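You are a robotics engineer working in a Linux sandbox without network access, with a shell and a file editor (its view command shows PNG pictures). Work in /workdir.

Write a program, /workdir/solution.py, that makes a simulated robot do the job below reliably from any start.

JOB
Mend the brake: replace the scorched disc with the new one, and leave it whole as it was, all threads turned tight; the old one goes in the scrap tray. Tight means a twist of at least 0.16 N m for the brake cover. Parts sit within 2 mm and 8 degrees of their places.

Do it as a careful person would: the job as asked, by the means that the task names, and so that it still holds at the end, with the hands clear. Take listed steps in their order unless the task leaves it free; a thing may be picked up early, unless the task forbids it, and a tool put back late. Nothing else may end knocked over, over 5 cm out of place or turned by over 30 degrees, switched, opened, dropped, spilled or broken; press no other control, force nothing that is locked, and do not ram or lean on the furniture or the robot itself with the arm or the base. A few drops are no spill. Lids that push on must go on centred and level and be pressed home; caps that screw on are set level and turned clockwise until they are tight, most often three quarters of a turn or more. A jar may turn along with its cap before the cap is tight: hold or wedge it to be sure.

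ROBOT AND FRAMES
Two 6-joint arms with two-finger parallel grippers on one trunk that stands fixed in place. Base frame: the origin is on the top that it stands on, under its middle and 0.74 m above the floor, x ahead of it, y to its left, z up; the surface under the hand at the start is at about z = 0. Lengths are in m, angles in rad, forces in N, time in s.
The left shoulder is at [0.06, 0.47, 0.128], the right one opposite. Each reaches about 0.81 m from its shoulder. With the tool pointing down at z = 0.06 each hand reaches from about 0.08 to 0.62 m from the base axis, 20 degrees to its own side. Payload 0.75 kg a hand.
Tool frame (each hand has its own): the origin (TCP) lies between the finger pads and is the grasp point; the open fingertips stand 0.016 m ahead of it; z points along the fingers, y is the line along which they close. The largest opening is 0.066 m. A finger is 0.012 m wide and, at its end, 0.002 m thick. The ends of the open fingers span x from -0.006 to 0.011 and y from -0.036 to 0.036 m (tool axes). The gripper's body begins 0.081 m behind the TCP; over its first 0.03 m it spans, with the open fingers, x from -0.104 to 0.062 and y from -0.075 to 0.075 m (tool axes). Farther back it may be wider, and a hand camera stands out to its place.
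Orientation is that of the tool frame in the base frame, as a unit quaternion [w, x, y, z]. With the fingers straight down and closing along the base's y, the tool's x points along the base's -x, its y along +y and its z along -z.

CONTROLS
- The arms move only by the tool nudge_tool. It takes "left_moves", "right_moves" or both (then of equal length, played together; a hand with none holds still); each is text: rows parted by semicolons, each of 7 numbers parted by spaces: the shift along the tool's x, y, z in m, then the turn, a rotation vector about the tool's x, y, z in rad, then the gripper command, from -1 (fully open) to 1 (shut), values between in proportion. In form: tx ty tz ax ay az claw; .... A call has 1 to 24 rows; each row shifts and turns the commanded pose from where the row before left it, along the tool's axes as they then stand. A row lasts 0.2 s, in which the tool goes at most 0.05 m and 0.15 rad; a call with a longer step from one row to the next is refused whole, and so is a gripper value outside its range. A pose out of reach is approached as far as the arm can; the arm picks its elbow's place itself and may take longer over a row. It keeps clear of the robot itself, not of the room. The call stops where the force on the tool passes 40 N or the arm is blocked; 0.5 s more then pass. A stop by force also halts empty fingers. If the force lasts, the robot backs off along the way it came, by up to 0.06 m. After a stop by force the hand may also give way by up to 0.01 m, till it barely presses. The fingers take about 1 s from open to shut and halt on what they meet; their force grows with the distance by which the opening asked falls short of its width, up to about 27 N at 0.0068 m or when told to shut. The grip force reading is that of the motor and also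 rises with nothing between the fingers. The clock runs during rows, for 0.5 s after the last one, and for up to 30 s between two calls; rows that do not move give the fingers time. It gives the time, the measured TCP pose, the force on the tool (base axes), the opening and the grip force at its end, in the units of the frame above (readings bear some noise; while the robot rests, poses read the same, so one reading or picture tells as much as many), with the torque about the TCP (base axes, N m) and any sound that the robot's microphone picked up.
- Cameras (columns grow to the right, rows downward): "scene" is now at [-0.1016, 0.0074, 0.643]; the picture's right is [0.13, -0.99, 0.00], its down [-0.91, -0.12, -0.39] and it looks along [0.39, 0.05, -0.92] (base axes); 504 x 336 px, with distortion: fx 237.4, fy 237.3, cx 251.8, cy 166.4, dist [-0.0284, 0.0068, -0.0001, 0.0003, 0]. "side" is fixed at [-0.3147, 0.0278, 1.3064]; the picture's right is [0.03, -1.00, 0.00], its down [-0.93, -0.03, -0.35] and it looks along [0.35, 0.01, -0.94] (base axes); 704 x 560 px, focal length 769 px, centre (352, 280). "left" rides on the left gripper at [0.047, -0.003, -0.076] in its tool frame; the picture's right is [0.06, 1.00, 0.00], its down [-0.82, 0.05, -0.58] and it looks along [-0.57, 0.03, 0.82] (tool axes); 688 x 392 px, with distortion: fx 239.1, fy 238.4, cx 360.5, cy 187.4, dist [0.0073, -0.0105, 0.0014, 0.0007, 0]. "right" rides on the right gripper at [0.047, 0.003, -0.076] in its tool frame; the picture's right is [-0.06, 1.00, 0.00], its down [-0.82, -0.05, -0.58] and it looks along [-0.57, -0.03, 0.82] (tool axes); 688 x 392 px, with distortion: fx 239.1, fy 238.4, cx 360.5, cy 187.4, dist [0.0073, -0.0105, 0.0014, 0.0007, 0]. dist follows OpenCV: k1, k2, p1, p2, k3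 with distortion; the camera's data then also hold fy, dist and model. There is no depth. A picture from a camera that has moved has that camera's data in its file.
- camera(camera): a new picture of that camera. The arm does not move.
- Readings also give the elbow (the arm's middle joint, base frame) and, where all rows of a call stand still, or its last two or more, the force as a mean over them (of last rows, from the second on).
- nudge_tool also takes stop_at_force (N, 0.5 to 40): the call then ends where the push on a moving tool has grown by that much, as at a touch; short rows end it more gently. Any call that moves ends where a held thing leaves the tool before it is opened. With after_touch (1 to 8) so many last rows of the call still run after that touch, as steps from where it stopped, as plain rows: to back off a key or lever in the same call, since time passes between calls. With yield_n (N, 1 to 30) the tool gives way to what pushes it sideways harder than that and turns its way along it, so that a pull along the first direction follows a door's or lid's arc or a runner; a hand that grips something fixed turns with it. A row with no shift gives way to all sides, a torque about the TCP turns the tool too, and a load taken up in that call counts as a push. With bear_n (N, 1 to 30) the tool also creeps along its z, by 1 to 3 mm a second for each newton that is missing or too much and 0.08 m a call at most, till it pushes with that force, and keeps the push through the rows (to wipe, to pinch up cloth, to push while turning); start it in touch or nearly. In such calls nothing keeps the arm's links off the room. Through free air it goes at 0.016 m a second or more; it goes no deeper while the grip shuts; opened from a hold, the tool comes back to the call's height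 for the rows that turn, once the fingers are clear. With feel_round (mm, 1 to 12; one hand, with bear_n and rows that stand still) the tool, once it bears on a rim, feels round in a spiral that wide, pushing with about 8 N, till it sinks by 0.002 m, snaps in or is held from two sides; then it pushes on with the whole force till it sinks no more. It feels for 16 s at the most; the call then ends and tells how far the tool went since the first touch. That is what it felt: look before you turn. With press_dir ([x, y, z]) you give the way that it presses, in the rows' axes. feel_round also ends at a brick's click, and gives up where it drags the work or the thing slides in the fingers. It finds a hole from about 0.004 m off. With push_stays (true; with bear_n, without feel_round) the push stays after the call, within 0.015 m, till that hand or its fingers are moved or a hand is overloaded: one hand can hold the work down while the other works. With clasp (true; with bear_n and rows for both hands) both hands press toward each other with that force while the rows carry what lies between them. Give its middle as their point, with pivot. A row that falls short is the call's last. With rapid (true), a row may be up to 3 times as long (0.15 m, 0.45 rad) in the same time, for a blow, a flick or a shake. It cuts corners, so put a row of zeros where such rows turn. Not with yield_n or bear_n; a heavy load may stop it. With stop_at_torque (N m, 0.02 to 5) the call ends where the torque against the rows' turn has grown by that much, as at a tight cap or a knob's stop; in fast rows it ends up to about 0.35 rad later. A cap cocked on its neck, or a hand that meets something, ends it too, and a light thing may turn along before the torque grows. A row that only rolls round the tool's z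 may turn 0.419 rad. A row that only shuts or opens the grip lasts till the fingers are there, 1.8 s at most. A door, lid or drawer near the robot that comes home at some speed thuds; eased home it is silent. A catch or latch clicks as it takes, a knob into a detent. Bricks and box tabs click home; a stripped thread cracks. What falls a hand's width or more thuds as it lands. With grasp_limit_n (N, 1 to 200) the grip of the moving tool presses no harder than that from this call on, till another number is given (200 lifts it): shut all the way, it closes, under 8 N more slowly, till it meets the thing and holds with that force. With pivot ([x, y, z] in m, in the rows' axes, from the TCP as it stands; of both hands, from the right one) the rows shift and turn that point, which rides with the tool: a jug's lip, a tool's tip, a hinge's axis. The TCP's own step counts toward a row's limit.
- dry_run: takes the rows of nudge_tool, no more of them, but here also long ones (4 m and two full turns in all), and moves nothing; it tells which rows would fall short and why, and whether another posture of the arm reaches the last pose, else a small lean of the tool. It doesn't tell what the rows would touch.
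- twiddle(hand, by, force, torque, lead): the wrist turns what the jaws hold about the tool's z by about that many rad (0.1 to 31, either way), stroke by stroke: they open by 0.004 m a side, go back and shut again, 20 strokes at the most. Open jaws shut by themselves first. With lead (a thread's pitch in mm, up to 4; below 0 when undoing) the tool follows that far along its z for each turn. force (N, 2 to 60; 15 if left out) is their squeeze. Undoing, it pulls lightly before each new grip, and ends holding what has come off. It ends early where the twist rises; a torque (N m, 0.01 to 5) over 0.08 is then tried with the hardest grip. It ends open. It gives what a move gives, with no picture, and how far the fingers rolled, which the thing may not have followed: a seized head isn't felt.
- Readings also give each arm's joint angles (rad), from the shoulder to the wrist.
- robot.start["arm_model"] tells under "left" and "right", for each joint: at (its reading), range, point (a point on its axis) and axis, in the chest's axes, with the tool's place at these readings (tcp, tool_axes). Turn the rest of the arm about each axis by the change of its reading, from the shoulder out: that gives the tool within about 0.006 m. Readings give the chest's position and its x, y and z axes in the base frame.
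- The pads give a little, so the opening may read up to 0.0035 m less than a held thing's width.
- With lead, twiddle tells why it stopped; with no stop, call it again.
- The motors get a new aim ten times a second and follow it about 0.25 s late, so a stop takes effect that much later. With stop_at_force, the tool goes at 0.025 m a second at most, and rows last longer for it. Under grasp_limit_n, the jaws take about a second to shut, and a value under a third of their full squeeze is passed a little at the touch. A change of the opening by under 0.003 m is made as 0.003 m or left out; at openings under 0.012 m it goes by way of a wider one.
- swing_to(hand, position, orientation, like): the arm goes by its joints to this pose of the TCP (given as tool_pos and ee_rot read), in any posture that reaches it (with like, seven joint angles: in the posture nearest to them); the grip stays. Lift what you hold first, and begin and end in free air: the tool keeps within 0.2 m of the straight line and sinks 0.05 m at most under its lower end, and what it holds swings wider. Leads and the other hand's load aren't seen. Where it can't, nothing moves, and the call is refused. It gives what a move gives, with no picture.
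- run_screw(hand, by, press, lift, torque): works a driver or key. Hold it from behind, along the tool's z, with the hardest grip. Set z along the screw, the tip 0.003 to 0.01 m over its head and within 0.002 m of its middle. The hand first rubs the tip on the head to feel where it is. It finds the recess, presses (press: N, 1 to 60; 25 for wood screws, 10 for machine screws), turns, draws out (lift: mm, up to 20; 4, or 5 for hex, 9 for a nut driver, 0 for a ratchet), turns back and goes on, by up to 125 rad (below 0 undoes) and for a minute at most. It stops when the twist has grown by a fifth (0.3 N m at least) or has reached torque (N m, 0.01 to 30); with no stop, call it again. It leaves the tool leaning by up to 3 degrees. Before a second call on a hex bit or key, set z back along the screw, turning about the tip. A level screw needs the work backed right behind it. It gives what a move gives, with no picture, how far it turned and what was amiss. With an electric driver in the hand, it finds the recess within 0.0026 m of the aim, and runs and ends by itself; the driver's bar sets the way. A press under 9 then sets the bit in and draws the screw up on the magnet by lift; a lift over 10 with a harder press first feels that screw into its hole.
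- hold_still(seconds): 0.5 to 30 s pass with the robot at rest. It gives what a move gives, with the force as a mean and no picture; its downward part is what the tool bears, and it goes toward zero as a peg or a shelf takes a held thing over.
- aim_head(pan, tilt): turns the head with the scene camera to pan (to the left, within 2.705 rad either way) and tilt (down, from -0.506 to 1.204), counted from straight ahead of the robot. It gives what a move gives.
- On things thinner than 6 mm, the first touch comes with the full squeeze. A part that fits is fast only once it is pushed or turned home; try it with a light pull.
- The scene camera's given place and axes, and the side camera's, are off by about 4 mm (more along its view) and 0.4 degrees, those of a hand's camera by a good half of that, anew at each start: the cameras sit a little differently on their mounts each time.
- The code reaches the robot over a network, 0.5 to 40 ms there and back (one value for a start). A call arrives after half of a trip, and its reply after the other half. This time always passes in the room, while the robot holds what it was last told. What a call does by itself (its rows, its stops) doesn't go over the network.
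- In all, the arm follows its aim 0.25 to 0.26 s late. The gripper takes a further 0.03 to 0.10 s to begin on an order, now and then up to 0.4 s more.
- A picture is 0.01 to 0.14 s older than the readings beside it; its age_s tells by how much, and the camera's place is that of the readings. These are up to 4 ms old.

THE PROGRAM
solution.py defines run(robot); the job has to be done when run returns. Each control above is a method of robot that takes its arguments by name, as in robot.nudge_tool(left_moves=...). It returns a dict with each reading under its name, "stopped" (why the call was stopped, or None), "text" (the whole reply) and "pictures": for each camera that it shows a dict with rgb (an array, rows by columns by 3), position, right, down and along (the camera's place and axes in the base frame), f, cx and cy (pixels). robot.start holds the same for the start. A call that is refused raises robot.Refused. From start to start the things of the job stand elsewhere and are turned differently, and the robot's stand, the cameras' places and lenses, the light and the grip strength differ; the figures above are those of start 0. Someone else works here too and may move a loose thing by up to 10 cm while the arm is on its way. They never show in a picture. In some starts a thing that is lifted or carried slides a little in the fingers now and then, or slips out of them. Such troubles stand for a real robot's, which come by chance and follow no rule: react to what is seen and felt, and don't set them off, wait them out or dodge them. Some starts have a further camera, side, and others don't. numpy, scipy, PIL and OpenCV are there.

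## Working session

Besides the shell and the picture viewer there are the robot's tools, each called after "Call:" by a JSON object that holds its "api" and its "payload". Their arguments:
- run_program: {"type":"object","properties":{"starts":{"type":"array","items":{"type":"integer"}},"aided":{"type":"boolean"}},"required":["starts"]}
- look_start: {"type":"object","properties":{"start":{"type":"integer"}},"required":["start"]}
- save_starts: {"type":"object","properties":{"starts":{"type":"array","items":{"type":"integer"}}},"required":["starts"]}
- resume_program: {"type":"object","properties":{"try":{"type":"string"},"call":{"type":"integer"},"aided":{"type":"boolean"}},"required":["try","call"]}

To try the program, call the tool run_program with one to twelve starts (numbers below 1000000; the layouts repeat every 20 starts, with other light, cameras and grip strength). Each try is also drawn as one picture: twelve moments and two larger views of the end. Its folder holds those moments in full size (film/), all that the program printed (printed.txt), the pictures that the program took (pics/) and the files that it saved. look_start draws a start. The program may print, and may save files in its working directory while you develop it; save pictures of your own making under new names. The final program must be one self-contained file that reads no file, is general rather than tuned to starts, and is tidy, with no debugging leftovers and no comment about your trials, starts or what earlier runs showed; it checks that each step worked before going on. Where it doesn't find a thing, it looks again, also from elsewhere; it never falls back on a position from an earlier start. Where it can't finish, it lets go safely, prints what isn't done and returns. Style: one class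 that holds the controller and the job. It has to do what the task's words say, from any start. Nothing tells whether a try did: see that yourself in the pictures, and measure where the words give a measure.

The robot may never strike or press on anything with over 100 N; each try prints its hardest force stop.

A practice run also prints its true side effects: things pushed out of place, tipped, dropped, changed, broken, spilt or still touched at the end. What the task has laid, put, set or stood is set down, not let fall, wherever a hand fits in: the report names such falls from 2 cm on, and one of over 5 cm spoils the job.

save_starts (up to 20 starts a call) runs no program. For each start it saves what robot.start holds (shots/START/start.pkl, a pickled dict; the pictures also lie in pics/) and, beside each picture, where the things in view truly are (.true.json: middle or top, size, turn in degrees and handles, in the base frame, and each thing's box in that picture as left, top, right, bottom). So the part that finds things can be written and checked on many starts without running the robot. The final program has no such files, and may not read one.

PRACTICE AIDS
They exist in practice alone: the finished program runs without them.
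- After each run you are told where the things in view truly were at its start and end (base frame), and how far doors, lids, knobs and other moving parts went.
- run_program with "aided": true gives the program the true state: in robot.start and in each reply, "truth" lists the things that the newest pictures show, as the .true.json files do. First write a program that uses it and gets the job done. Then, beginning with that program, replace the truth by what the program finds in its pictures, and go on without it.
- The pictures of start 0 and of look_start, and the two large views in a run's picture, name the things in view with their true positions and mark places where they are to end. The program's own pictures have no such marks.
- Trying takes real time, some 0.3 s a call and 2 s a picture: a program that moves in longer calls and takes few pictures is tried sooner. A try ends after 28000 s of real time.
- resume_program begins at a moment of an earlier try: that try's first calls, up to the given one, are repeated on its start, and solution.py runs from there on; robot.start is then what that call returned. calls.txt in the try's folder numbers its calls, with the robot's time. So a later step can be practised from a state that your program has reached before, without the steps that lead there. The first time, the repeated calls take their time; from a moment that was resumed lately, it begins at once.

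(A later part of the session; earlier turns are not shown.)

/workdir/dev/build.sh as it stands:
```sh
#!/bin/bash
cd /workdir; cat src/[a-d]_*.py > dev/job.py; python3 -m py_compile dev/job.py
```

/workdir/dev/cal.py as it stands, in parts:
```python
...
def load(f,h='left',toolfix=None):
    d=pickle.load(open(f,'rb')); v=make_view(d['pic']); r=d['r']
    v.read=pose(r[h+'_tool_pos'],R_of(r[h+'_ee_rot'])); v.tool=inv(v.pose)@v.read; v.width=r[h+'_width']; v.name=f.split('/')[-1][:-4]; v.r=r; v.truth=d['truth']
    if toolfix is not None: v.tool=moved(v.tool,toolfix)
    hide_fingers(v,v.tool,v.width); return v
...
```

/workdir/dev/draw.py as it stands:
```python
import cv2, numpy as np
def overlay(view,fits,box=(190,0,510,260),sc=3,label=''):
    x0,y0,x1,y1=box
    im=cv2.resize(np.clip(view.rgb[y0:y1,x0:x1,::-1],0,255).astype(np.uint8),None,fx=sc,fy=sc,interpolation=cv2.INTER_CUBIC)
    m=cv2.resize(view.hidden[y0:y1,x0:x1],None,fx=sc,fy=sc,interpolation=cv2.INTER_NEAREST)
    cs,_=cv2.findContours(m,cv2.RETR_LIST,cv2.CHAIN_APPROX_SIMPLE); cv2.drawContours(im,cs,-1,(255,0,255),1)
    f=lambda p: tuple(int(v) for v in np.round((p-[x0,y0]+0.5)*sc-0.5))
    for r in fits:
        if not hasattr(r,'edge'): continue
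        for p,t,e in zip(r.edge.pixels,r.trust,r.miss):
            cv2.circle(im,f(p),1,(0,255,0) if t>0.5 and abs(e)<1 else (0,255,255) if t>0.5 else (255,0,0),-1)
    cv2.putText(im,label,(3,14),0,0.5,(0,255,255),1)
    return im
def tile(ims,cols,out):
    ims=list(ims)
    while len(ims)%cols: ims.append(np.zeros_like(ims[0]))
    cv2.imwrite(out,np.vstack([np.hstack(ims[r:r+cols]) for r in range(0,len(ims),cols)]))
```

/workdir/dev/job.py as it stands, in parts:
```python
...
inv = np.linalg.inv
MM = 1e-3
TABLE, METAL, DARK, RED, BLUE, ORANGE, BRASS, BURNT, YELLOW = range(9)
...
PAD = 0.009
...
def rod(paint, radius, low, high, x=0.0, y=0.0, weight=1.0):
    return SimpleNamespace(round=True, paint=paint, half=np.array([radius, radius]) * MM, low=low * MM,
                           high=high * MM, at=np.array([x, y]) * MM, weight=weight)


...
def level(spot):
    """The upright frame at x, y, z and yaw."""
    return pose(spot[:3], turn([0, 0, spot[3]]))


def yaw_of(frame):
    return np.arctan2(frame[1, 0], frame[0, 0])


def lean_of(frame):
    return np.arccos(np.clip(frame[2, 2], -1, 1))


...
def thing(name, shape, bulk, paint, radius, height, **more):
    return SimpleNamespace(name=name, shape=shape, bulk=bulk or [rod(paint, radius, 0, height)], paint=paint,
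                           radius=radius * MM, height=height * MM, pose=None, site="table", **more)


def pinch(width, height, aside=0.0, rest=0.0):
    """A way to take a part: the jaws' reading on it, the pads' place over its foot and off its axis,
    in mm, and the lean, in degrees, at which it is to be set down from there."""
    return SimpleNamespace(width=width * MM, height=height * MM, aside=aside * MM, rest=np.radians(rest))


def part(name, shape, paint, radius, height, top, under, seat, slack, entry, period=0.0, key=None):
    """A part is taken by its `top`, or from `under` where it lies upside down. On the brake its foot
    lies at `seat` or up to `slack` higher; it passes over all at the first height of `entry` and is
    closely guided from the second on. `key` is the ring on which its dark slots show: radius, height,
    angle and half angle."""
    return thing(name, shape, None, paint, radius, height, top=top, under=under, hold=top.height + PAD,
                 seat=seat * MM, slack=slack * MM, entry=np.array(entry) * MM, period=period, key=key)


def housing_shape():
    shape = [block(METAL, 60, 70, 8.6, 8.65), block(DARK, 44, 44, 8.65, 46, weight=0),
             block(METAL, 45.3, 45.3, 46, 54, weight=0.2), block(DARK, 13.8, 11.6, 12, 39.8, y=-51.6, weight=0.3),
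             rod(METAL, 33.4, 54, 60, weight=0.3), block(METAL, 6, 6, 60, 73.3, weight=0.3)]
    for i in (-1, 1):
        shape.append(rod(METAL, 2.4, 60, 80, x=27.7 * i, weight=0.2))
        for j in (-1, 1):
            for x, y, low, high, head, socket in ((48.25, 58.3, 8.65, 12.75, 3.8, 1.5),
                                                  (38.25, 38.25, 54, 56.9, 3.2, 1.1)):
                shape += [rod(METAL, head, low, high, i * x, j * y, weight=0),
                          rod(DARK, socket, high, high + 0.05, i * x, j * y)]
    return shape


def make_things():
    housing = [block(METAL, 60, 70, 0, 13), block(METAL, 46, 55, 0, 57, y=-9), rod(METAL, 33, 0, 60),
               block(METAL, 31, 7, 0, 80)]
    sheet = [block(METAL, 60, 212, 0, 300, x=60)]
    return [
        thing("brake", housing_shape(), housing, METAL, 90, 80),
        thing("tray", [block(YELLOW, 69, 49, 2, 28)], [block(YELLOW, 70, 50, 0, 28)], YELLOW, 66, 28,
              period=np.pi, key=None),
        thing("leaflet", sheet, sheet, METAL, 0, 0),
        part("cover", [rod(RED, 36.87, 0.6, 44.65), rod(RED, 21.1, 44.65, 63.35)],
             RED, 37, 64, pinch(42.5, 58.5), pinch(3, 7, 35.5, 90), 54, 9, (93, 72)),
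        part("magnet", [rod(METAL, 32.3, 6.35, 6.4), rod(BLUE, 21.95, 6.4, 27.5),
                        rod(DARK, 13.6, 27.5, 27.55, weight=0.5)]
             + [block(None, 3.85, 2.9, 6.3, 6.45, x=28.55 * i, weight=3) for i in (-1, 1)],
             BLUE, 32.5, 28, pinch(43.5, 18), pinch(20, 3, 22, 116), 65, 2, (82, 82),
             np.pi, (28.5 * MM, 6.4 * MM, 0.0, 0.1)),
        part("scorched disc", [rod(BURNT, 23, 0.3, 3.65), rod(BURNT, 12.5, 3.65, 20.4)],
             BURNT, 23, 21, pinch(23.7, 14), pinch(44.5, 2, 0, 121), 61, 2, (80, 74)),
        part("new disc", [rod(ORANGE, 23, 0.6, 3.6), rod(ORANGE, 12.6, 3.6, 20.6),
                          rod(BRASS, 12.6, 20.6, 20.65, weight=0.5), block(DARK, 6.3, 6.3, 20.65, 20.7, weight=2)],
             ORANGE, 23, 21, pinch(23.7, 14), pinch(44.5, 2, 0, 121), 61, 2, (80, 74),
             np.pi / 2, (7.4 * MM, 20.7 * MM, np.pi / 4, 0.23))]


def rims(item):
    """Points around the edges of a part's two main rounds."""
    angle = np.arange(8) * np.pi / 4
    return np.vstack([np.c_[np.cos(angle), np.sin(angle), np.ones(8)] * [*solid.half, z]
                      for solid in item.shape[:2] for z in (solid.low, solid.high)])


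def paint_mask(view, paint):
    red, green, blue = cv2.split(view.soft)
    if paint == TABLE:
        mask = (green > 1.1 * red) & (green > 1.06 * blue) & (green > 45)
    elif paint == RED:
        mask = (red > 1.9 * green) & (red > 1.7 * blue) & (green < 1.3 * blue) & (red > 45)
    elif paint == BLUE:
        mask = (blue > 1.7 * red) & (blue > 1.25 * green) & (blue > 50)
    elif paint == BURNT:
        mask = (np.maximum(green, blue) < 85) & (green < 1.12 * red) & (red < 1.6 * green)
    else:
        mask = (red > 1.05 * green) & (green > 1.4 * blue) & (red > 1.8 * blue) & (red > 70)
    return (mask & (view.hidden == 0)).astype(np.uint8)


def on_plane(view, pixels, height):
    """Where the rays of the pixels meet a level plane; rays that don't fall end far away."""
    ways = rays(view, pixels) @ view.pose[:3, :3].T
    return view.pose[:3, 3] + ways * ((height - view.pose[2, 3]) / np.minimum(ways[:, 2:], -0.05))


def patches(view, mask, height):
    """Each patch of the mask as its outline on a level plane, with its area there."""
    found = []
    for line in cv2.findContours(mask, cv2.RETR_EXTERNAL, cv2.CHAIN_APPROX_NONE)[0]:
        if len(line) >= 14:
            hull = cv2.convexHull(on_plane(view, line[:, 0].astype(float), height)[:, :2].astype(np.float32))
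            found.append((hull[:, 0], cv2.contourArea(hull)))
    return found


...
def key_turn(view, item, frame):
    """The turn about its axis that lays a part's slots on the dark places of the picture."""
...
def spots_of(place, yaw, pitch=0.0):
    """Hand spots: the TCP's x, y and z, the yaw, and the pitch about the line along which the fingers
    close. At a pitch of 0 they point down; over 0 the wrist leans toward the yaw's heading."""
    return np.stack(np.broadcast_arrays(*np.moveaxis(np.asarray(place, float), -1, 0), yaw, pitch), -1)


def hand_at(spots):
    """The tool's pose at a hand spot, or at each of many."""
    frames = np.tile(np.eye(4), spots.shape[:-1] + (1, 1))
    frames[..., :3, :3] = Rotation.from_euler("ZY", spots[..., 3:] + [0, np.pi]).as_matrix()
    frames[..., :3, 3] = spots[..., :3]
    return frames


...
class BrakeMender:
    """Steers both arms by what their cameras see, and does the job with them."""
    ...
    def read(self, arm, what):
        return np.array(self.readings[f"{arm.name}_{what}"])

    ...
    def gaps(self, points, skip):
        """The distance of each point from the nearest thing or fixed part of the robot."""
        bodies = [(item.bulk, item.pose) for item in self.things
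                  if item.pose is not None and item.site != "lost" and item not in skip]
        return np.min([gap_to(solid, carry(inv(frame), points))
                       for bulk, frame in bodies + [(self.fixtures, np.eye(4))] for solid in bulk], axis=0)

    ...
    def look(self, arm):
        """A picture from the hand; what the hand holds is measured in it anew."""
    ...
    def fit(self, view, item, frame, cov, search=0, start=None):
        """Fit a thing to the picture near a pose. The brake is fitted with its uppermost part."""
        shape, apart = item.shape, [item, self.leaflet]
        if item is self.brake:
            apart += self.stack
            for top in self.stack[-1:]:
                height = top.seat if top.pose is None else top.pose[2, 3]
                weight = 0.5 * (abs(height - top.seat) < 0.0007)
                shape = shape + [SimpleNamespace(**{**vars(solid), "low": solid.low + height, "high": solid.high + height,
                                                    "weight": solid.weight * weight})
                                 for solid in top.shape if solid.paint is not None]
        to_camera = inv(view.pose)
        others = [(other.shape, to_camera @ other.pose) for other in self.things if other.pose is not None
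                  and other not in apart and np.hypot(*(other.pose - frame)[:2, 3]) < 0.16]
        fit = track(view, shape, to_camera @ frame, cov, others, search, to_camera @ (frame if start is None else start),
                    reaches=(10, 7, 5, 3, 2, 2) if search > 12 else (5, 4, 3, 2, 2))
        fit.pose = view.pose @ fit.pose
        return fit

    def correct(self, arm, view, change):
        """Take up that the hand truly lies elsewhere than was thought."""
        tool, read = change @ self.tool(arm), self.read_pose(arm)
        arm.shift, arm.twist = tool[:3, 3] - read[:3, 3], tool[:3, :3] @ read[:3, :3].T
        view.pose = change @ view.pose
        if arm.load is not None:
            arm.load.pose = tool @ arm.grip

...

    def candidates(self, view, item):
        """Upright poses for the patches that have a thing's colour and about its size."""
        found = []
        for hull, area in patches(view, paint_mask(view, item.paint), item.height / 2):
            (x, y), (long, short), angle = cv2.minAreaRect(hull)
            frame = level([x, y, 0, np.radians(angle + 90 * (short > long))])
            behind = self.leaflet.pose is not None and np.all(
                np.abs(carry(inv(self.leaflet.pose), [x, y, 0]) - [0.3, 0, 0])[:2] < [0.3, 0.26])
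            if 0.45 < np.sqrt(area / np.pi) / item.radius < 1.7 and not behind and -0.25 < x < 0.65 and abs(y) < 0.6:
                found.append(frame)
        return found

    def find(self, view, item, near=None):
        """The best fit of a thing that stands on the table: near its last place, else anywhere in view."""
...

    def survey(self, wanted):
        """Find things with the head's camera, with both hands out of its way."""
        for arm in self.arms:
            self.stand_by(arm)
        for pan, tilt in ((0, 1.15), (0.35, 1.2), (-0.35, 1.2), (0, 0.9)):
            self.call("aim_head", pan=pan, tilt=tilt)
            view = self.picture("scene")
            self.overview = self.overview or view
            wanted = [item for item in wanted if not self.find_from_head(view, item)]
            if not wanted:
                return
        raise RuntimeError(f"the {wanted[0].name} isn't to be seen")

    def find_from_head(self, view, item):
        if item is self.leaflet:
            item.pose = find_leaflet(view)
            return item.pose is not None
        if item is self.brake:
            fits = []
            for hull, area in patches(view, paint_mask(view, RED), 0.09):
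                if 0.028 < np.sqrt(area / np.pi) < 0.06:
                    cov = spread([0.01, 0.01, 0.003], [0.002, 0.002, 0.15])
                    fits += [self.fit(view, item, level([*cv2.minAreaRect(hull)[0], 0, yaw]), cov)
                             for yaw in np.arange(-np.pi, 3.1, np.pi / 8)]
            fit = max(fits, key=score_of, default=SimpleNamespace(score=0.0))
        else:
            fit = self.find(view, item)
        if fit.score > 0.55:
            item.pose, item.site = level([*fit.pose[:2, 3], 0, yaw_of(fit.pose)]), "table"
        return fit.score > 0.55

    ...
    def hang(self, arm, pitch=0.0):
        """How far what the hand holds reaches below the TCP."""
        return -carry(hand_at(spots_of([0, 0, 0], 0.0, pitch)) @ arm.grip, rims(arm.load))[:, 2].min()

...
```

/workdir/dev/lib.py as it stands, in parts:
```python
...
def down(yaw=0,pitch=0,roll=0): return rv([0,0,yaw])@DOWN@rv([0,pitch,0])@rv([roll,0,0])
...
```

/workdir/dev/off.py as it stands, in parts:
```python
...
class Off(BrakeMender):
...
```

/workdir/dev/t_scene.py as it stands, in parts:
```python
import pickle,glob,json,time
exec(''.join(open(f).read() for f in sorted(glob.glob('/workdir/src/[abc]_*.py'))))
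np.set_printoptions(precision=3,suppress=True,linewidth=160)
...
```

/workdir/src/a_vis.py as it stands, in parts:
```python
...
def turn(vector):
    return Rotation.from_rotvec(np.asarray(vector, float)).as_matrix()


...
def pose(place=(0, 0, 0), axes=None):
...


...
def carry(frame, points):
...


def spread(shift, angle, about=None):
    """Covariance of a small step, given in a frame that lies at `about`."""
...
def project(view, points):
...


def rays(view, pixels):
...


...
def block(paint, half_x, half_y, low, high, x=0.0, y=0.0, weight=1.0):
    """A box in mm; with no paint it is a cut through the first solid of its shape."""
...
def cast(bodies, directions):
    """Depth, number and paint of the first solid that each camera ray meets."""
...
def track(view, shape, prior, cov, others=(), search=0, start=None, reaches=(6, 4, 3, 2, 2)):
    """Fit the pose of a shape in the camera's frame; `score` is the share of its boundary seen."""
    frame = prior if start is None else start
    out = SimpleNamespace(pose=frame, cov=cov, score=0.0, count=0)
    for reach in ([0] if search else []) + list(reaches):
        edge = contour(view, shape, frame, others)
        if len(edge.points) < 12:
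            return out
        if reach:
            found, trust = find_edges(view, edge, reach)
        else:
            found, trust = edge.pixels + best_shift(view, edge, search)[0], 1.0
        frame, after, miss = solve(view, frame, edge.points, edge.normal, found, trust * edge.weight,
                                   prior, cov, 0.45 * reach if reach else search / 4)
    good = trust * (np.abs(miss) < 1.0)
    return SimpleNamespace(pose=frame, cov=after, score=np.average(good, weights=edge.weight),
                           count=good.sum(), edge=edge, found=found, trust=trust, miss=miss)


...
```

View /workdir/v/m.png

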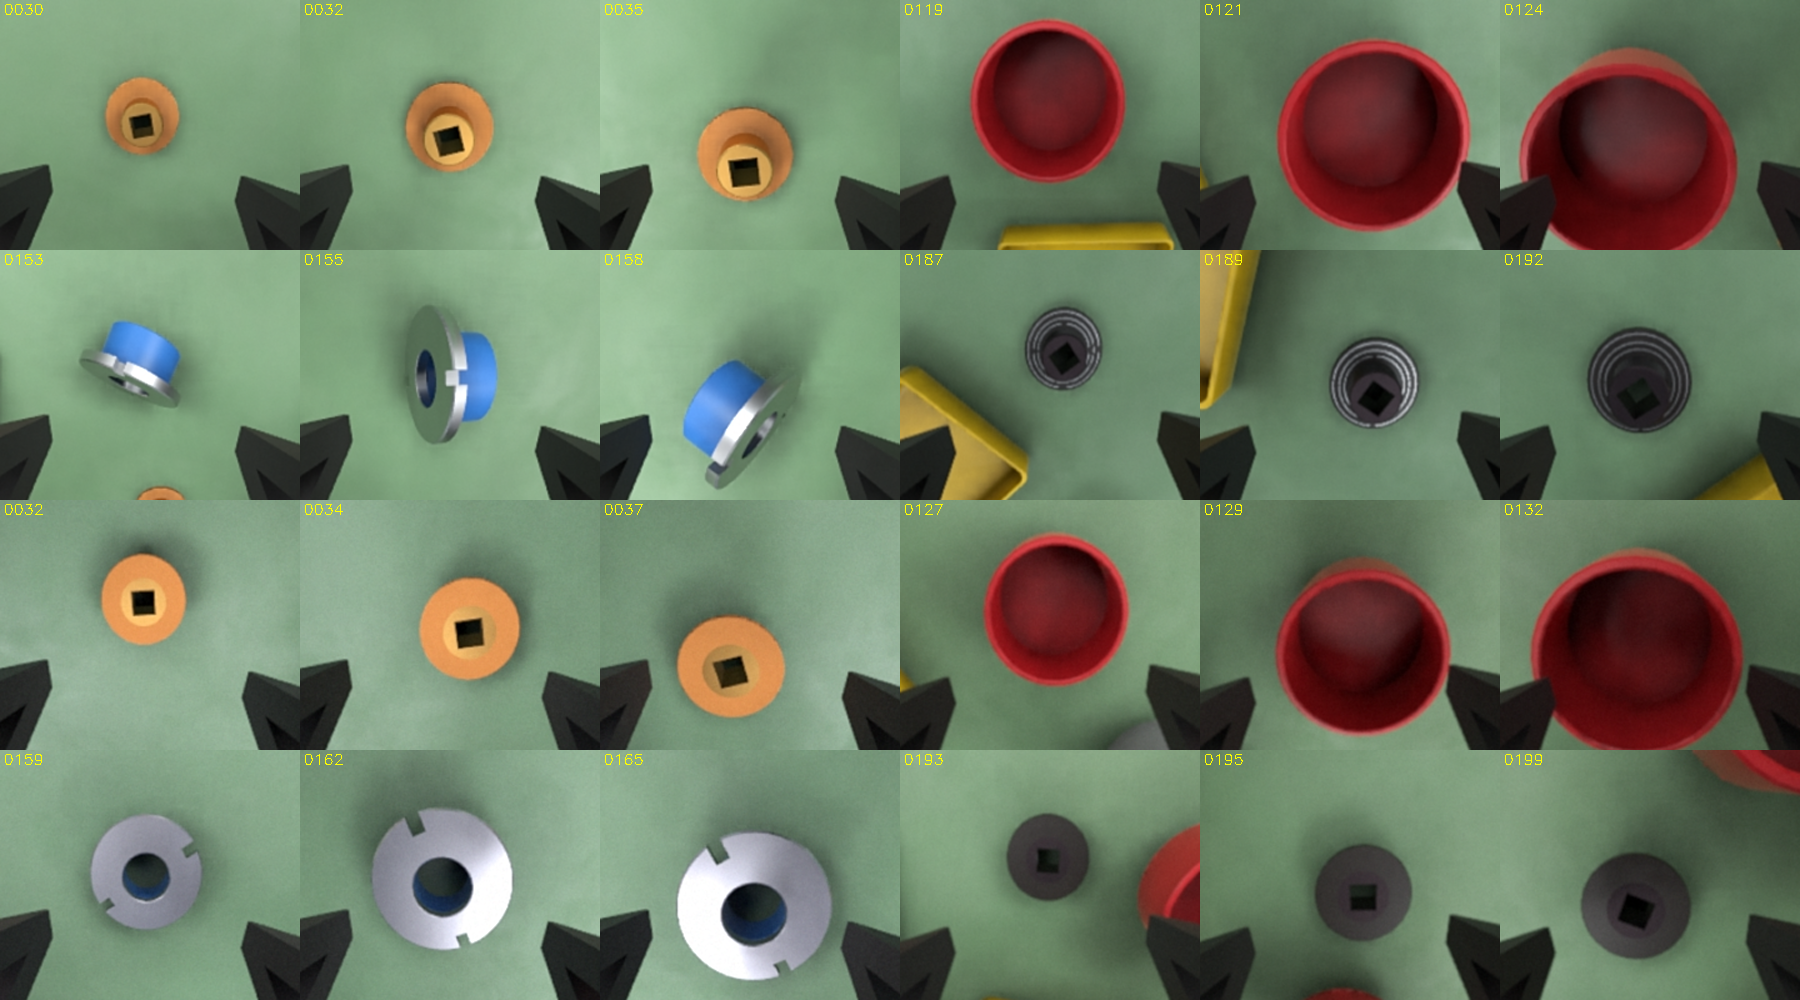

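```bash
cd /workdir && cat > dev/ed.py <<'EOF'
class F:
    def __init__(s,n): s.p='/workdir/src/'+{'a':'a_vis','b':'b_things','c':'c_job','d':'d_job'}[n]+'.py'; s.t=open(s.p).read()
    def sub(s,a,b,n=1):
        assert s.t.count(a)==n,(a,s.t.count(a)); s.t=s.t.replace(a,b); return s
    def cut(s,a,b,new):
        i=s.t.index(a); j=s.t.index(b,i) if b else len(s.t); s.t=s.t[:i]+new+s.t[j:]; return s
    def save(s): open(s.p,'w').write(s.t)
EOF
python3 - <<'EOF'
import sys; sys.path.insert(0,'dev')
from ed import F
f=F('a')
f.sub('''    good = trust * (np.abs(miss) < 1.0)
    return SimpleNamespace(pose=frame, cov=after, score=np.average(good, weights=edge.weight),
                           count=good.sum(), edge=edge, found=found, trust=trust, miss=miss)''','''    good = trust * (np.abs(miss) < 1.0)
    return SimpleNamespace(pose=frame, cov=after, score=np.average(good, weights=edge.weight),
                           count=good.sum(), edge=edge, found=found, trust=trust, miss=miss)''')
f.save()
f=F('b')
f.cut('def part(','def housing_shape','''def part(name, shape, tipped, paint, radius, height, top, under, seat, slack, entry, period=0.0, key=None):
    """A part shows as `shape` while it stands and as `tipped` otherwise. It is taken by its `top`, or
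    from `under` where it lies upside down. On the brake its foot lies at `seat` or up to `slack` higher;
    it passes over all at the first height of `entry` and is closely guided from the second on. `key` is
    the ring on which its dark slots show: radius, height, angle and half angle."""
    return thing(name, shape, None, paint, radius, height, tipped=tipped, top=top, under=under,
                 hold=top.height + PAD, seat=seat * MM, slack=slack * MM, entry=np.array(entry) * MM,
                 period=period, key=key)


''')
f.cut('def make_things','def paint_mask','''def make_things():
    housing = [block(METAL, 60, 70, 0, 13), block(METAL, 46, 55, 0, 57, y=-9), rod(METAL, 33, 0, 60),
               block(METAL, 31, 7, 0, 80)]
    sheet = [block(METAL, 60, 212, 0, 300, x=60)]
    cover = [rod(RED, 36.87, 0.6, 44.65), rod(RED, 21.1, 44.65, 63.35)]
    coil = [rod(BLUE, 21.95, 6.4, 27.5), rod(DARK, 13.6, 27.5, 27.55, weight=0.5)]
    slots = [block(None, 3.85, 2.9, 6.3, 6.45, x=28.55 * i, weight=3) for i in (-1, 1)]
    old = [rod(BURNT, 23, 0.3, 3.65), rod(BURNT, 12.5, 3.65, 20.4)]
    new = [rod(ORANGE, 23, 0.6, 3.6), rod(ORANGE, 12.6, 3.6, 20.6), rod(BRASS, 12.6, 20.6, 20.65, weight=0.5)]
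    return [
        thing("brake", housing_shape(), housing, METAL, 90, 80),
        thing("tray", [block(YELLOW, 69, 49, 2, 28)], [block(YELLOW, 70, 50, 0, 28)], YELLOW, 66, 28,
              period=np.pi, key=None),
        thing("leaflet", sheet, sheet, METAL, 0, 0),
        part("cover", cover, cover + [rod(DARK, 33.2, 0.5, 0.55)],
             RED, 37, 64, pinch(42.5, 58.5), pinch(3, 7, 35, 90), 54, 9, (93, 72)),
        part("magnet", [rod(METAL, 32.3, 6.35, 6.4), *coil, *slots],
             [rod(METAL, 32.3, 0.4, 6.4), *coil, rod(DARK, 13.6, 0.3, 0.35)],
             BLUE, 32.5, 28, pinch(43.5, 18), pinch(20, 3, 22, 116), 65, 2, (82, 82),
             np.pi, (28.5 * MM, 6.4 * MM, 0.0, 0.1)),
        part("scorched disc", old, old, BURNT, 23, 21, pinch(23.7, 14), pinch(44.5, 2, 0, 121), 61, 2, (80, 74)),
        part("new disc", new + [block(DARK, 6.3, 6.3, 20.65, 20.7, weight=2)],
             new + [rod(BRASS, 12.6, 0.5, 0.55, weight=0.5)],
             ORANGE, 23, 21, pinch(23.7, 14), pinch(44.5, 2, 0, 121), 61, 2, (80, 74),
             np.pi / 2, (7.4 * MM, 20.7 * MM, np.pi / 4, 0.23))]


def rims(item):
    """Points around the edges of a part's two main rounds."""
    angle = np.arange(8) * np.pi / 4
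    return np.vstack([np.c_[np.cos(angle), np.sin(angle), np.ones(8)] * [*solid.half, z]
                      for solid in item.tipped[:2] for z in (solid.low, solid.high)])


def lowest(item, frame):
    return carry(frame, rims(item))[:, 2].min()


def middle(item):
    return carry(item.pose, [0, 0, item.height / 2])


''')
f.sub('''        if len(line) >= 14:''','''        if len(line) >= 14:''')
f.save()
f=F('c')
f.sub('''        shape, apart = item.shape, [item, self.leaflet]
''','''        shape, apart = item.shape if lean_of(frame) < 0.4 else item.tipped, [item, self.leaflet]
''')
f.sub('''if other.pose is not None
                  and other not in apart and''','''if other.pose is not None
                  and other.site != "lost" and other not in apart and''')
f.cut('    def candidates(self','    def survey(self','''    def open_to_view(self, place):
        """Tells whether a place lies in reach and not on or behind the leaflet."""
        behind = self.leaflet.pose is not None and np.all(
            np.abs(carry(inv(self.leaflet.pose), [*place[:2], 0]) - [0.3, 0, 0])[:2] < [0.3, 0.24])
        return not behind and -0.25 < place[0] < 0.65 and abs(place[1]) < 0.6

    def candidates(self, view, item):
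        """Upright poses for the patches that have a thing's colour and about its size."""
        found = []
        for hull, area in patches(view, paint_mask(view, item.paint), item.height / 2):
            (x, y), (long, short), angle = cv2.minAreaRect(hull)
            if 0.45 < np.sqrt(area / np.pi) / item.radius < 1.7 and self.open_to_view([x, y]):
                found.append(level([x, y, 0, np.radians(angle + 90 * (short > long))]))
        return found

    def clues(self, view, item):
        """Where a lost part may be: patches of its colour, and anything unknown on the table."""
        own = paint_mask(view, item.paint)
        if item.paint == BURNT:
            rows, columns = np.nonzero(own)
            housing = [(self.brake.shape, inv(view.pose) @ self.brake.pose)]
            own[rows, columns] = cast(housing, rays(view, np.c_[columns, rows]))[2] != DARK
        found = []
        for mask, least, apart in ((own, 0.2, -0.05), (1 - (paint_mask(view, TABLE) | view.hidden), 0.55, 0.01)):
            for hull, area in patches(view, cv2.morphologyEx(mask, cv2.MORPH_OPEN, np.ones((3, 3))), item.height / 2):
                place, size = np.r_[cv2.minAreaRect(hull)[0], item.height / 2], np.sqrt(area / np.pi) / item.radius
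                if least < size < 2.6 and self.open_to_view(place) and self.gaps(place[None], [item])[0] > apart:
                    found.append((abs(np.log(size)), place))
        places = [place for _, place in sorted(found, key=lambda clue: clue[0])]
        return [place for i, place in enumerate(places)
                if all(np.linalg.norm(place - other) > 0.012 for other in places[:i])]

    def fit_standing(self, view, item, frame, rise=0.0):
        """Fit a thing that stands level, from the hand; `rise` is the doubt about its height."""
        cov = spread([0.012, 0.012, rise], [0.0, 0.0, 0.2 * (item is self.tray) + 0.002])
        fit = self.fit(view, item, frame, cov + spread(0.004, 0.025, inv(frame) @ view.pose), 24)
        if item.key is not None and fit.score > 0.3 and frame[2, 2] > 0:
            spin = pose(axes=turn([0, 0, key_turn(view, item, inv(view.pose) @ fit.pose)]))
            fit = self.fit(view, item, fit.pose @ spin, spread(0.003, [0.025, 0.025, 0.05]))
        return fit

    def find_standing(self, view, item):
        """The best fit of a thing that stands on the table: near its last place, else anywhere in view."""
        best = SimpleNamespace(score=0.0)
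        for frame in [item.pose] + self.candidates(view, item):
            best = max(best, self.fit_standing(view, item, frame), key=score_of)
            if best.score > 0.8:
                break
        return best

    def find_fallen(self, view, item):
        """The best fit of a part that may lie any way up, on the table or on the brake."""
        centre = pose([0, 0, item.height / 2])
        loose = spread(0.012, [0.3, 0.3, 0.001], centre)
        starts = []
        for place in self.clues(view, item)[:4]:
            pixel = project(view, carry(inv(view.pose), place[None]))
            by_brake = np.hypot(*(on_plane(view, pixel, 0.05)[0] - self.brake.pose[:3, 3])[:2]) < 0.1
            for floor in (0.0, 0.065)[:1 + by_brake]:
                for lean in (0.0, np.pi, item.under.rest, 0.5, 2.6, 1.2)[:3 + 3 * by_brake]:
                    for heading in np.arange(8 if lean % np.pi else 1) * np.pi / 4:
                        frame = pose(axes=turn([0, 0, heading]) @ turn([0, lean, 0])) @ inv(centre)
                        frame = pose(on_plane(view, pixel, floor - lowest(item, frame))[0]) @ frame
                        starts.append((frame, lean % np.pi == 0, 0.2 * floor))
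        fits = [self.fit_standing(view, item, frame, rise) for frame, flat, rise in starts if flat]
        if item.site == "askew":
            fits.append(self.fit(view, item, item.pose, spread(0.005, [0.05, 0.05, 0.001], centre), 16))
        if max(map(score_of, fits), default=0) < 0.85:
            fits += [self.fit(view, item, frame, loose, 16) for frame, flat, _ in starts if not flat]
        return max(fits, key=lambda fit: self.merit(item, fit), default=SimpleNamespace(score=0.0))

    def merit(self, item, fit):
        """How likely a fit is the true one: it lies on many edges, and rests on the table or the brake."""
        gap = lowest(item, fit.pose)
        if np.hypot(*(fit.pose - self.brake.pose)[:2, 3]) < 0.1:
            gap -= np.clip(gap, 0, 0.09)
        return fit.score + 0.15 * np.log(fit.count + 1) - 15 * max(abs(gap) - 0.005, 0)

    def sight_loose(self, arm, item):
        """Measure a loose thing from the hand; tells whether it was seen."""
        view = self.look(arm)
        fit = self.find_standing(view, item) if item.site == "table" else None
        if item is self.tray:
            if fit.score > 0.45:
                item.pose = level([*fit.pose[:2, 3], 0, yaw_of(fit.pose)])
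            return fit.score > 0.45
        if fit is None or fit.score < 0.6 or lean_of(fit.pose) > 0.16:
            fit = self.find_fallen(view, item)
        if fit.score < 0.6:
            return False
        item.pose, item.site = fit.pose, "askew"
        if lean_of(fit.pose) < 0.16 and fit.pose[2, 3] < 0.035:
            item.pose, item.site = level([*fit.pose[:2, 3], 0, yaw_of(fit.pose)]), "table"
            self.correct(arm, view, item.pose @ inv(fit.pose))
        return True

''')
f.sub('''            fit = max(fits, key=score_of, default=SimpleNamespace(score=0.0))
        else:
            fit = self.find(view, item)
''','''        else:
            cov = spread([0.012, 0.012, 0.003], [0.003, 0.003, 0.2 * (item is self.tray) + 0.004])
            fits = [self.fit(view, item, frame, cov, 4) for frame in self.candidates(view, item)]
        fit = max(fits, key=score_of, default=SimpleNamespace(score=0.0))
''')
f.save()
f=F('d')
f.sub('''-carry(hand_at(spots_of([0, 0, 0], 0.0, pitch)) @ arm.grip, rims(arm.load))[:, 2].min()''','''-lowest(arm.load, hand_at(spots_of([0, 0, 0], 0.0, pitch)) @ arm.grip)''')
f.save()
EOF
dev/build.sh
cat > dev/t_fall.py <<'EOF'
import sys; sys.path.insert(0,'/workdir/dev')
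from off import *
import re
NAMES={'cover':'brake cover','magnet':'brake magnet','scorched disc':'scorched disc','new disc':'disc'}
def run(path,name,ims=None):
    o=Off(path); o.fixtures=BrakeMender(type('R',(),{'start':START})).fixtures
    item=[t for t in o.things if t.name==name][0]; item.site='lost'; o.arm.load=None
    if item in o.stack: o.stack.remove(item)
    view=o.look(o.arm); t=time.time(); cl=o.clues(view,item); f=o.find_fallen(view,item); t=time.time()-t
    T=o.truth.get(NAMES[name])
    s='%s %-13s T%3d c%d n%d %.1fs '%(path[5:-4],name,T['tilt'],len(cl),len(o.fits),t)
    if f.score>0:
        c=carry(f.pose,[0,0,item.height/2]); L=np.degrees(lean_of(f.pose))
        s+='-> lean %3d sc %.2f n%3d m %.2f low %5.1f d%s'%(L,f.score,f.count,o.merit(item,f),1000*lowest(item,f.pose),1000*(c-T['centre']))
        rest=[g for _,g in o.fits if g.pose[:3,2]@f.pose[:3,2]<0.9]
        if rest:
            g=max(rest,key=lambda g:o.merit(item,g)); s+=' | 2nd lean %3d sc %.2f m %.2f'%(np.degrees(lean_of(g.pose)),g.score,o.merit(item,g))
        if abs(L-T['tilt'])>12 or f.score<0.6: s+=' BAD'
        if ims is not None: ims.append(overlay(view,[f],box=(220,0,500,220),sc=1,label='%s %d/%d %.2f'%(path[-8:-4],L,T['tilt'],f.score)))
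    else: s+=' NONE'
    print(s,flush=True)
START=pickle.load(open(glob.glob('/workdir/shots/*/start.pkl')[0],'rb'))
if __name__=='__main__':
    ims=[]
    for d in sorted(glob.glob(sys.argv[1])):
        for l in open(d+'/log.txt'):
            m=re.match(r'\s*(\d+)\s+SHOT (cover|magnet|new disc|scorched disc)',l)
            if m: run('%s/o/%04d.pkl'%(d,int(m.group(1))),m.group(2),ims)
    tile(ims,6,'/workdir/v/m.png')
EOF
python3 dev/t_fall.py 'runs/024_*'
```

```text
024_start43/o/0030 new disc      T  0 c1 n3 0.3s -> lean   0 sc 0.93 n190 m 1.72 low   1.0 d[-0.2 -2.5 -0. ] | 2nd lean 178 sc 0.80 m 1.36
024_start43/o/0032 new disc      T  0 c1 n3 0.4s -> lean   0 sc 0.90 n178 m 1.67 low   0.5 d[-0.4 -2.8 -0.4] | 2nd lean 178 sc 0.81 m 1.36
024_start43/o/0035 new disc      T  0 c1 n3 0.3s -> lean   0 sc 0.92 n186 m 1.70 low   0.1 d[-0.  -2.6 -0.7] | 2nd lean 179 sc 0.20 m 0.71
024_start43/o/0119 cover         T180 c2 n4 0.4s -> lean 179 sc 0.93 n194 m 1.72 low  -0.6 d[-7.3 -5.  -1.1] | 2nd lean   1 sc 0.68 m 0.95
024_start43/o/0121 cover         T180 c3 n30 1.8s -> lean 179 sc 0.80 n149 m 1.55 low   0.8 d[-6.6 -6.1  0.2] | 2nd lean  77 sc 0.49 m 1.04
024_start43/o/0124 cover         T180 c2 n20 1.4s -> lean 178 sc 0.80 n146 m 1.55 low  -0.6 d[-6.9 -4.8 -0.8] | 2nd lean  94 sc 0.44 m 1.01
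024_start43/o/0153 magnet        T116 c1 n10 1.0s -> lean 114 sc 0.56 n102 m 1.26 low   0.8 d[-2.5 -5.8  1. ] | 2nd lean 116 sc 0.20 m 0.78 BAD
024_start43/o/0155 magnet        T116 c1 n10 0.9s -> lean 114 sc 0.64 n145 m 1.39 low  -1.2 d[-2.1 -6.  -0.8] | 2nd lean 117 sc 0.23 m 0.82
024_start43/o/0158 magnet        T116 c1 n10 1.0s -> lean 114 sc 0.59 n113 m 1.30 low  -0.2 d[-1.5 -6.7 -0.1] | 2nd lean 113 sc 0.25 m 0.78 BAD
024_start43/o/0187 scorched disc T  0 c6 n8 0.5s -> lean   0 sc 1.00 n102 m 1.70 low   0.5 d[ 3.9 -9.7 -0.3] | 2nd lean 178 sc 1.00 m 1.55
024_start43/o/0189 scorched disc T  0 c4 n40 2.1s -> lean 119 sc 0.57 n 29 m 1.08 low  -1.0 d[-55.  118.2   4.5] | 2nd lean 120 sc 0.49 m 1.07 BAD
024_start43/o/0192 scorched disc T  0 c5 n8 0.6s -> lean   0 sc 1.00 n103 m 1.70 low  -1.8 d[ 2.5 -8.5 -2.5] | 2nd lean 178 sc 0.71 m 1.17
024_start44/o/0031 new disc      T  0 c2 n5 0.4s -> lean   0 sc 0.95 n194 m 1.74 low   0.6 d[-3.7 10.7 -0.3] | 2nd lean 179 sc 0.31 m 0.92
024_start44/o/0033 new disc      T  0 c1 n3 0.4s -> lean   0 sc 0.92 n189 m 1.71 low   0.3 d[-2.8 11.1 -0.7] | 2nd lean 177 sc 0.79 m 1.33
024_start44/o/0036 new disc      T  0 c1 n3 0.3s -> lean   0 sc 0.90 n177 m 1.68 low   1.2 d[-1.4 12.1  0.1] | 2nd lean 179 sc 0.23 m 0.78
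024_start44/o/0126 cover         T180 c1 n2 0.3s -> lean 179 sc 0.89 n185 m 1.67 low   2.0 d[ 8.7 -1.4  1.4] | 2nd lean   0 sc 0.28 m 0.76
024_start44/o/0128 cover         T180 c2 n4 0.4s -> lean 179 sc 0.87 n179 m 1.65 low   1.9 d[ 8.4 -1.   1.4] | 2nd lean   0 sc 0.23 m 0.70
024_start44/o/0131 cover         T180 c1 n2 0.3s -> lean 179 sc 0.89 n161 m 1.65 low   2.0 d[ 7.9 -1.2  1.5] | 2nd lean   0 sc 0.31 m 0.82
024_start44/o/0161 magnet        T180 c1 n2 0.3s -> lean 179 sc 0.96 n162 m 1.73 low  -4.0 d[ 7.2  8.2 -4.4] | 2nd lean   0 sc 0.25 m 0.81
024_start44/o/0164 magnet        T180 c2 n20 2.1s -> lean 179 sc 0.73 n124 m 1.45 low  -1.6 d[ 7.8  6.5 -2. ] | 2nd lean 151 sc 0.47 m 1.08
024_start44/o/0168 magnet        T180 c3 n30 2.7s -> lean 179 sc 0.75 n127 m 1.48 low  -2.1 d[ 8.   7.3 -2.3] | 2nd lean 134 sc 0.44 m 1.05
024_start44/o/0197 scorched disc T180 c4 n10 0.8s -> lean 179 sc 1.00 n102 m 1.70 low   0.8 d[ 8.9  0.4 -0.2] | 2nd lean   0 sc 0.37 m 0.92
024_start44/o/0199 scorched disc T180 c7 n10 0.9s -> lean 179 sc 1.00 n102 m 1.70 low   1.2 d[ 8.3  0.4  0.1] | 2nd lean   0 sc 0.59 m 1.17
024_start44/o/0201 scorched disc T180 c3 n6 0.6s -> lean 179 sc 1.00 n105 m 1.70 low   1.4 d[ 8.1  0.8  0.3] | 2nd lean   0 sc 0.92 m 1.41
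024_start45/o/0030 new disc      T  0 c1 n3 0.3s -> lean   0 sc 0.94 n189 m 1.73 low   0.3 d[-1.2  6.9 -0.8] | 2nd lean 179 sc 0.27 m 0.83
024_start45/o/0032 new disc      T  0 c1 n3 0.3s -> lean   0 sc 0.92 n187 m 1.71 low   0.1 d[-0.4  7.  -0.8] | 2nd lean 179 sc 0.22 m 0.74
024_start45/o/0035 new disc      T  0 c2 n8 0.6s -> lean   0 sc 0.91 n184 m 1.69 low   0.5 d[-0.7  8.  -0.5] | 2nd lean 179 sc 0.53 m 1.01
024_start46/o/0032 new disc      T180 c1 n3 0.3s -> lean 179 sc 0.95 n150 m 1.71 low   0.6 d[ 9.3  8.2 -0.2] | 2nd lean   0 sc 0.58 m 1.30
024_start46/o/0034 new disc      T180 c1 n3 0.3s -> lean 179 sc 0.97 n154 m 1.72 low   1.1 d[ 8.   8.8  0.3] | 2nd lean   0 sc 0.52 m 1.23
024_start46/o/0037 new disc      T180 c1 n3 0.3s -> lean 179 sc 0.99 n161 m 1.75 low   0.7 d[ 7.5  7.9 -0.2] | 2nd lean   0 sc 0.53 m 1.24
024_start46/o/0127 cover         T180 c3 n6 0.6s -> lean 179 sc 0.97 n187 m 1.75 low  -0.3 d[-5.4 -3.3 -0.9] | 2nd lean   0 sc 0.30 m 0.80
024_start46/o/0129 cover         T180 c1 n2 0.2s -> lean 179 sc 0.92 n179 m 1.70 low   0.5 d[-4.9 -2.5 -0.1] | 2nd lean   0 sc 0.32 m 0.84
024_start46/o/0132 cover         T180 c1 n10 0.7s -> lean 178 sc 0.83 n148 m 1.58 low  -0.7 d[-5.  -2.6 -0.8] | 2nd lean  78 sc 0.54 m 1.13
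024_start46/o/0159 magnet        T180 c1 n2 0.3s -> lean 179 sc 0.95 n159 m 1.71 low  -1.7 d[ 4.8 -3.2 -2.1] | 2nd lean   0 sc 0.16 m 0.82
024_start46/o/0162 magnet        T180 c2 n20 1.5s -> lean 179 sc 0.80 n135 m 1.54 low  -0.1 d[ 3.3 -2.2 -0.5] | 2nd lean 123 sc 0.46 m 1.05
024_start46/o/0165 magnet        T180 c3 n30 1.8s -> lean 179 sc 0.77 n131 m 1.51 low  -0.2 d[ 3.2 -2.1 -0.4] | 2nd lean 135 sc 0.44 m 1.07
024_start46/o/0193 scorched disc T180 c2 n4 0.4s -> lean 179 sc 1.00 n102 m 1.70 low  -1.6 d[-6.3 -3.8 -2.6] | 2nd lean   1 sc 1.00 m 1.57
024_start46/o/0195 scorched disc T180 c10 n8 0.7s -> lean 179 sc 1.00 n103 m 1.70 low  -0.9 d[-5.5 -2.5 -1.9] | 2nd lean   1 sc 1.00 m 1.56
024_start46/o/0199 scorched disc T180 c4 n8 0.6s -> lean 179 sc 1.00 n104 m 1.70 low  -0.7 d[-5.4 -2.6 -1.7] | 2nd lean   0 sc 0.30 m 0.82
024_start47/o/0029 new disc      T  0 c1 n3 0.3s -> lean   0 sc 0.89 n177 m 1.67 low   0.2 d[ 0.2 -7.2 -0.8] | 2nd lean 178 sc 0.40 m 0.92
024_start47/o/0031 new disc      T  0 c3 n7 0.6s -> lean   0 sc 0.91 n180 m 1.69 low   0.4 d[-0.7 -7.1 -0.6] | 2nd lean 179 sc 0.23 m 0.76
024_start47/o/0034 new disc      T  0 c1 n3 0.3s -> lean   0 sc 0.93 n190 m 1.72 low   0.7 d[-1.2 -8.2 -0.3] | 2nd lean 179 sc 0.18 m 0.74
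024_start48/o/0031 new disc      T180 c2 n5 0.3s -> lean 179 sc 0.94 n146 m 1.69 low   0.6 d[12.4  9.1 -0.3] | 2nd lean   0 sc 0.57 m 1.28
024_start48/o/0033 new disc      T180 c1 n3 0.2s -> lean 179 sc 0.99 n162 m 1.76 low   1.1 d[ 10.4   8.7   0.2] | 2nd lean   0 sc 0.54 m 1.25
024_start48/o/0036 new disc      T180 c1 n2 0.2s -> lean 179 sc 0.95 n151 m 1.70 low   0.4 d[10.7  8.4 -0.4] | 2nd lean   0 sc 0.27 m 0.93
024_start48/o/0144 cover         T180 c2 n4 0.4s -> lean 179 sc 0.99 n190 m 1.78 low  -0.1 d[ 4.7 -4.3 -0.7] | 2nd lean   0 sc 0.29 m 0.78
024_start48/o/0146 cover         T180 c1 n2 0.2s -> lean 179 sc 0.89 n170 m 1.66 low  -0.1 d[ 5.3 -4.  -0.7] | 2nd lean   0 sc 0.31 m 0.83
024_start48/o/0149 cover         T180 c1 n2 0.2s -> lean 179 sc 0.87 n156 m 1.63 low  -0.7 d[ 5.1 -4.1 -1. ] | 2nd lean   0 sc 0.35 m 0.86
024_start48/o/0178 magnet        T180 c1 n2 0.3s -> lean 179 sc 0.96 n162 m 1.73 low  -1.5 d[12.6 -8.1 -1.9] | 2nd lean   0 sc 0.17 m 0.83
024_start48/o/0181 magnet        T180 c2 n4 0.5s -> lean 179 sc 0.92 n154 m 1.67 low  -0.8 d[11.1 -7.  -1.2] | 2nd lean   0 sc 0.19 m 0.85
024_start48/o/0185 magnet        T180 c3 n30 2.3s -> lean 179 sc 0.85 n140 m 1.59 low  -0.4 d[10.4 -7.3 -0.5] | 2nd lean 130 sc 0.58 m 1.18
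024_start48/o/0215 scorched disc T  0 c9 n12 0.7s -> lean   0 sc 1.00 n102 m 1.70 low  -0.1 d[ 9.2 -2.7 -0.9] | 2nd lean 178 sc 1.00 m 1.54
024_start48/o/0217 scorched disc T  0 c3 n30 1.8s -> lean 139 sc 0.93 n 28 m 1.44 low   0.2 d[-187.9   60.     4.7] | 2nd lean 124 sc 0.67 m 1.15 BAD
024_start48/o/0220 scorched disc T  0 c1 n2 0.2s -> lean   0 sc 1.00 n101 m 1.69 low  -0.8 d[ 8.8 -3.1 -1.6] | 2nd lean 179 sc 0.27 m 0.79
```

```bash
cd /workdir && cat > /tmp/c.py <<'EOF'
import sys; sys.path.insert(0,'/workdir/dev')
from t_fall import *
ims=[]
for p in ('runs/024_start43/o/0189.pkl','runs/024_start48/o/0217.pkl'):
    o=Off(p); o.fixtures=BrakeMender(type('R',(),{'start':START})).fixtures; o.arm.load=None; o.old_disc.site='lost'
    v=o.look(o.arm); im=np.clip(v.rgb[:,:,::-1],0,255).astype(np.uint8).copy()
    for c in o.clues(v,o.old_disc):
        cv2.circle(im,tuple(int(x) for x in project(v,carry(inv(v.pose),c[None]))[0]),5,(0,0,255),2)
    m=np.dstack([paint_mask(v,BURNT),paint_mask(v,TABLE),v.hidden])*255
    ims+=[im,m]
tile(ims,2,'/workdir/v/m.png')
EOF
python3 /tmp/c.py
```

```text
(no output)
```

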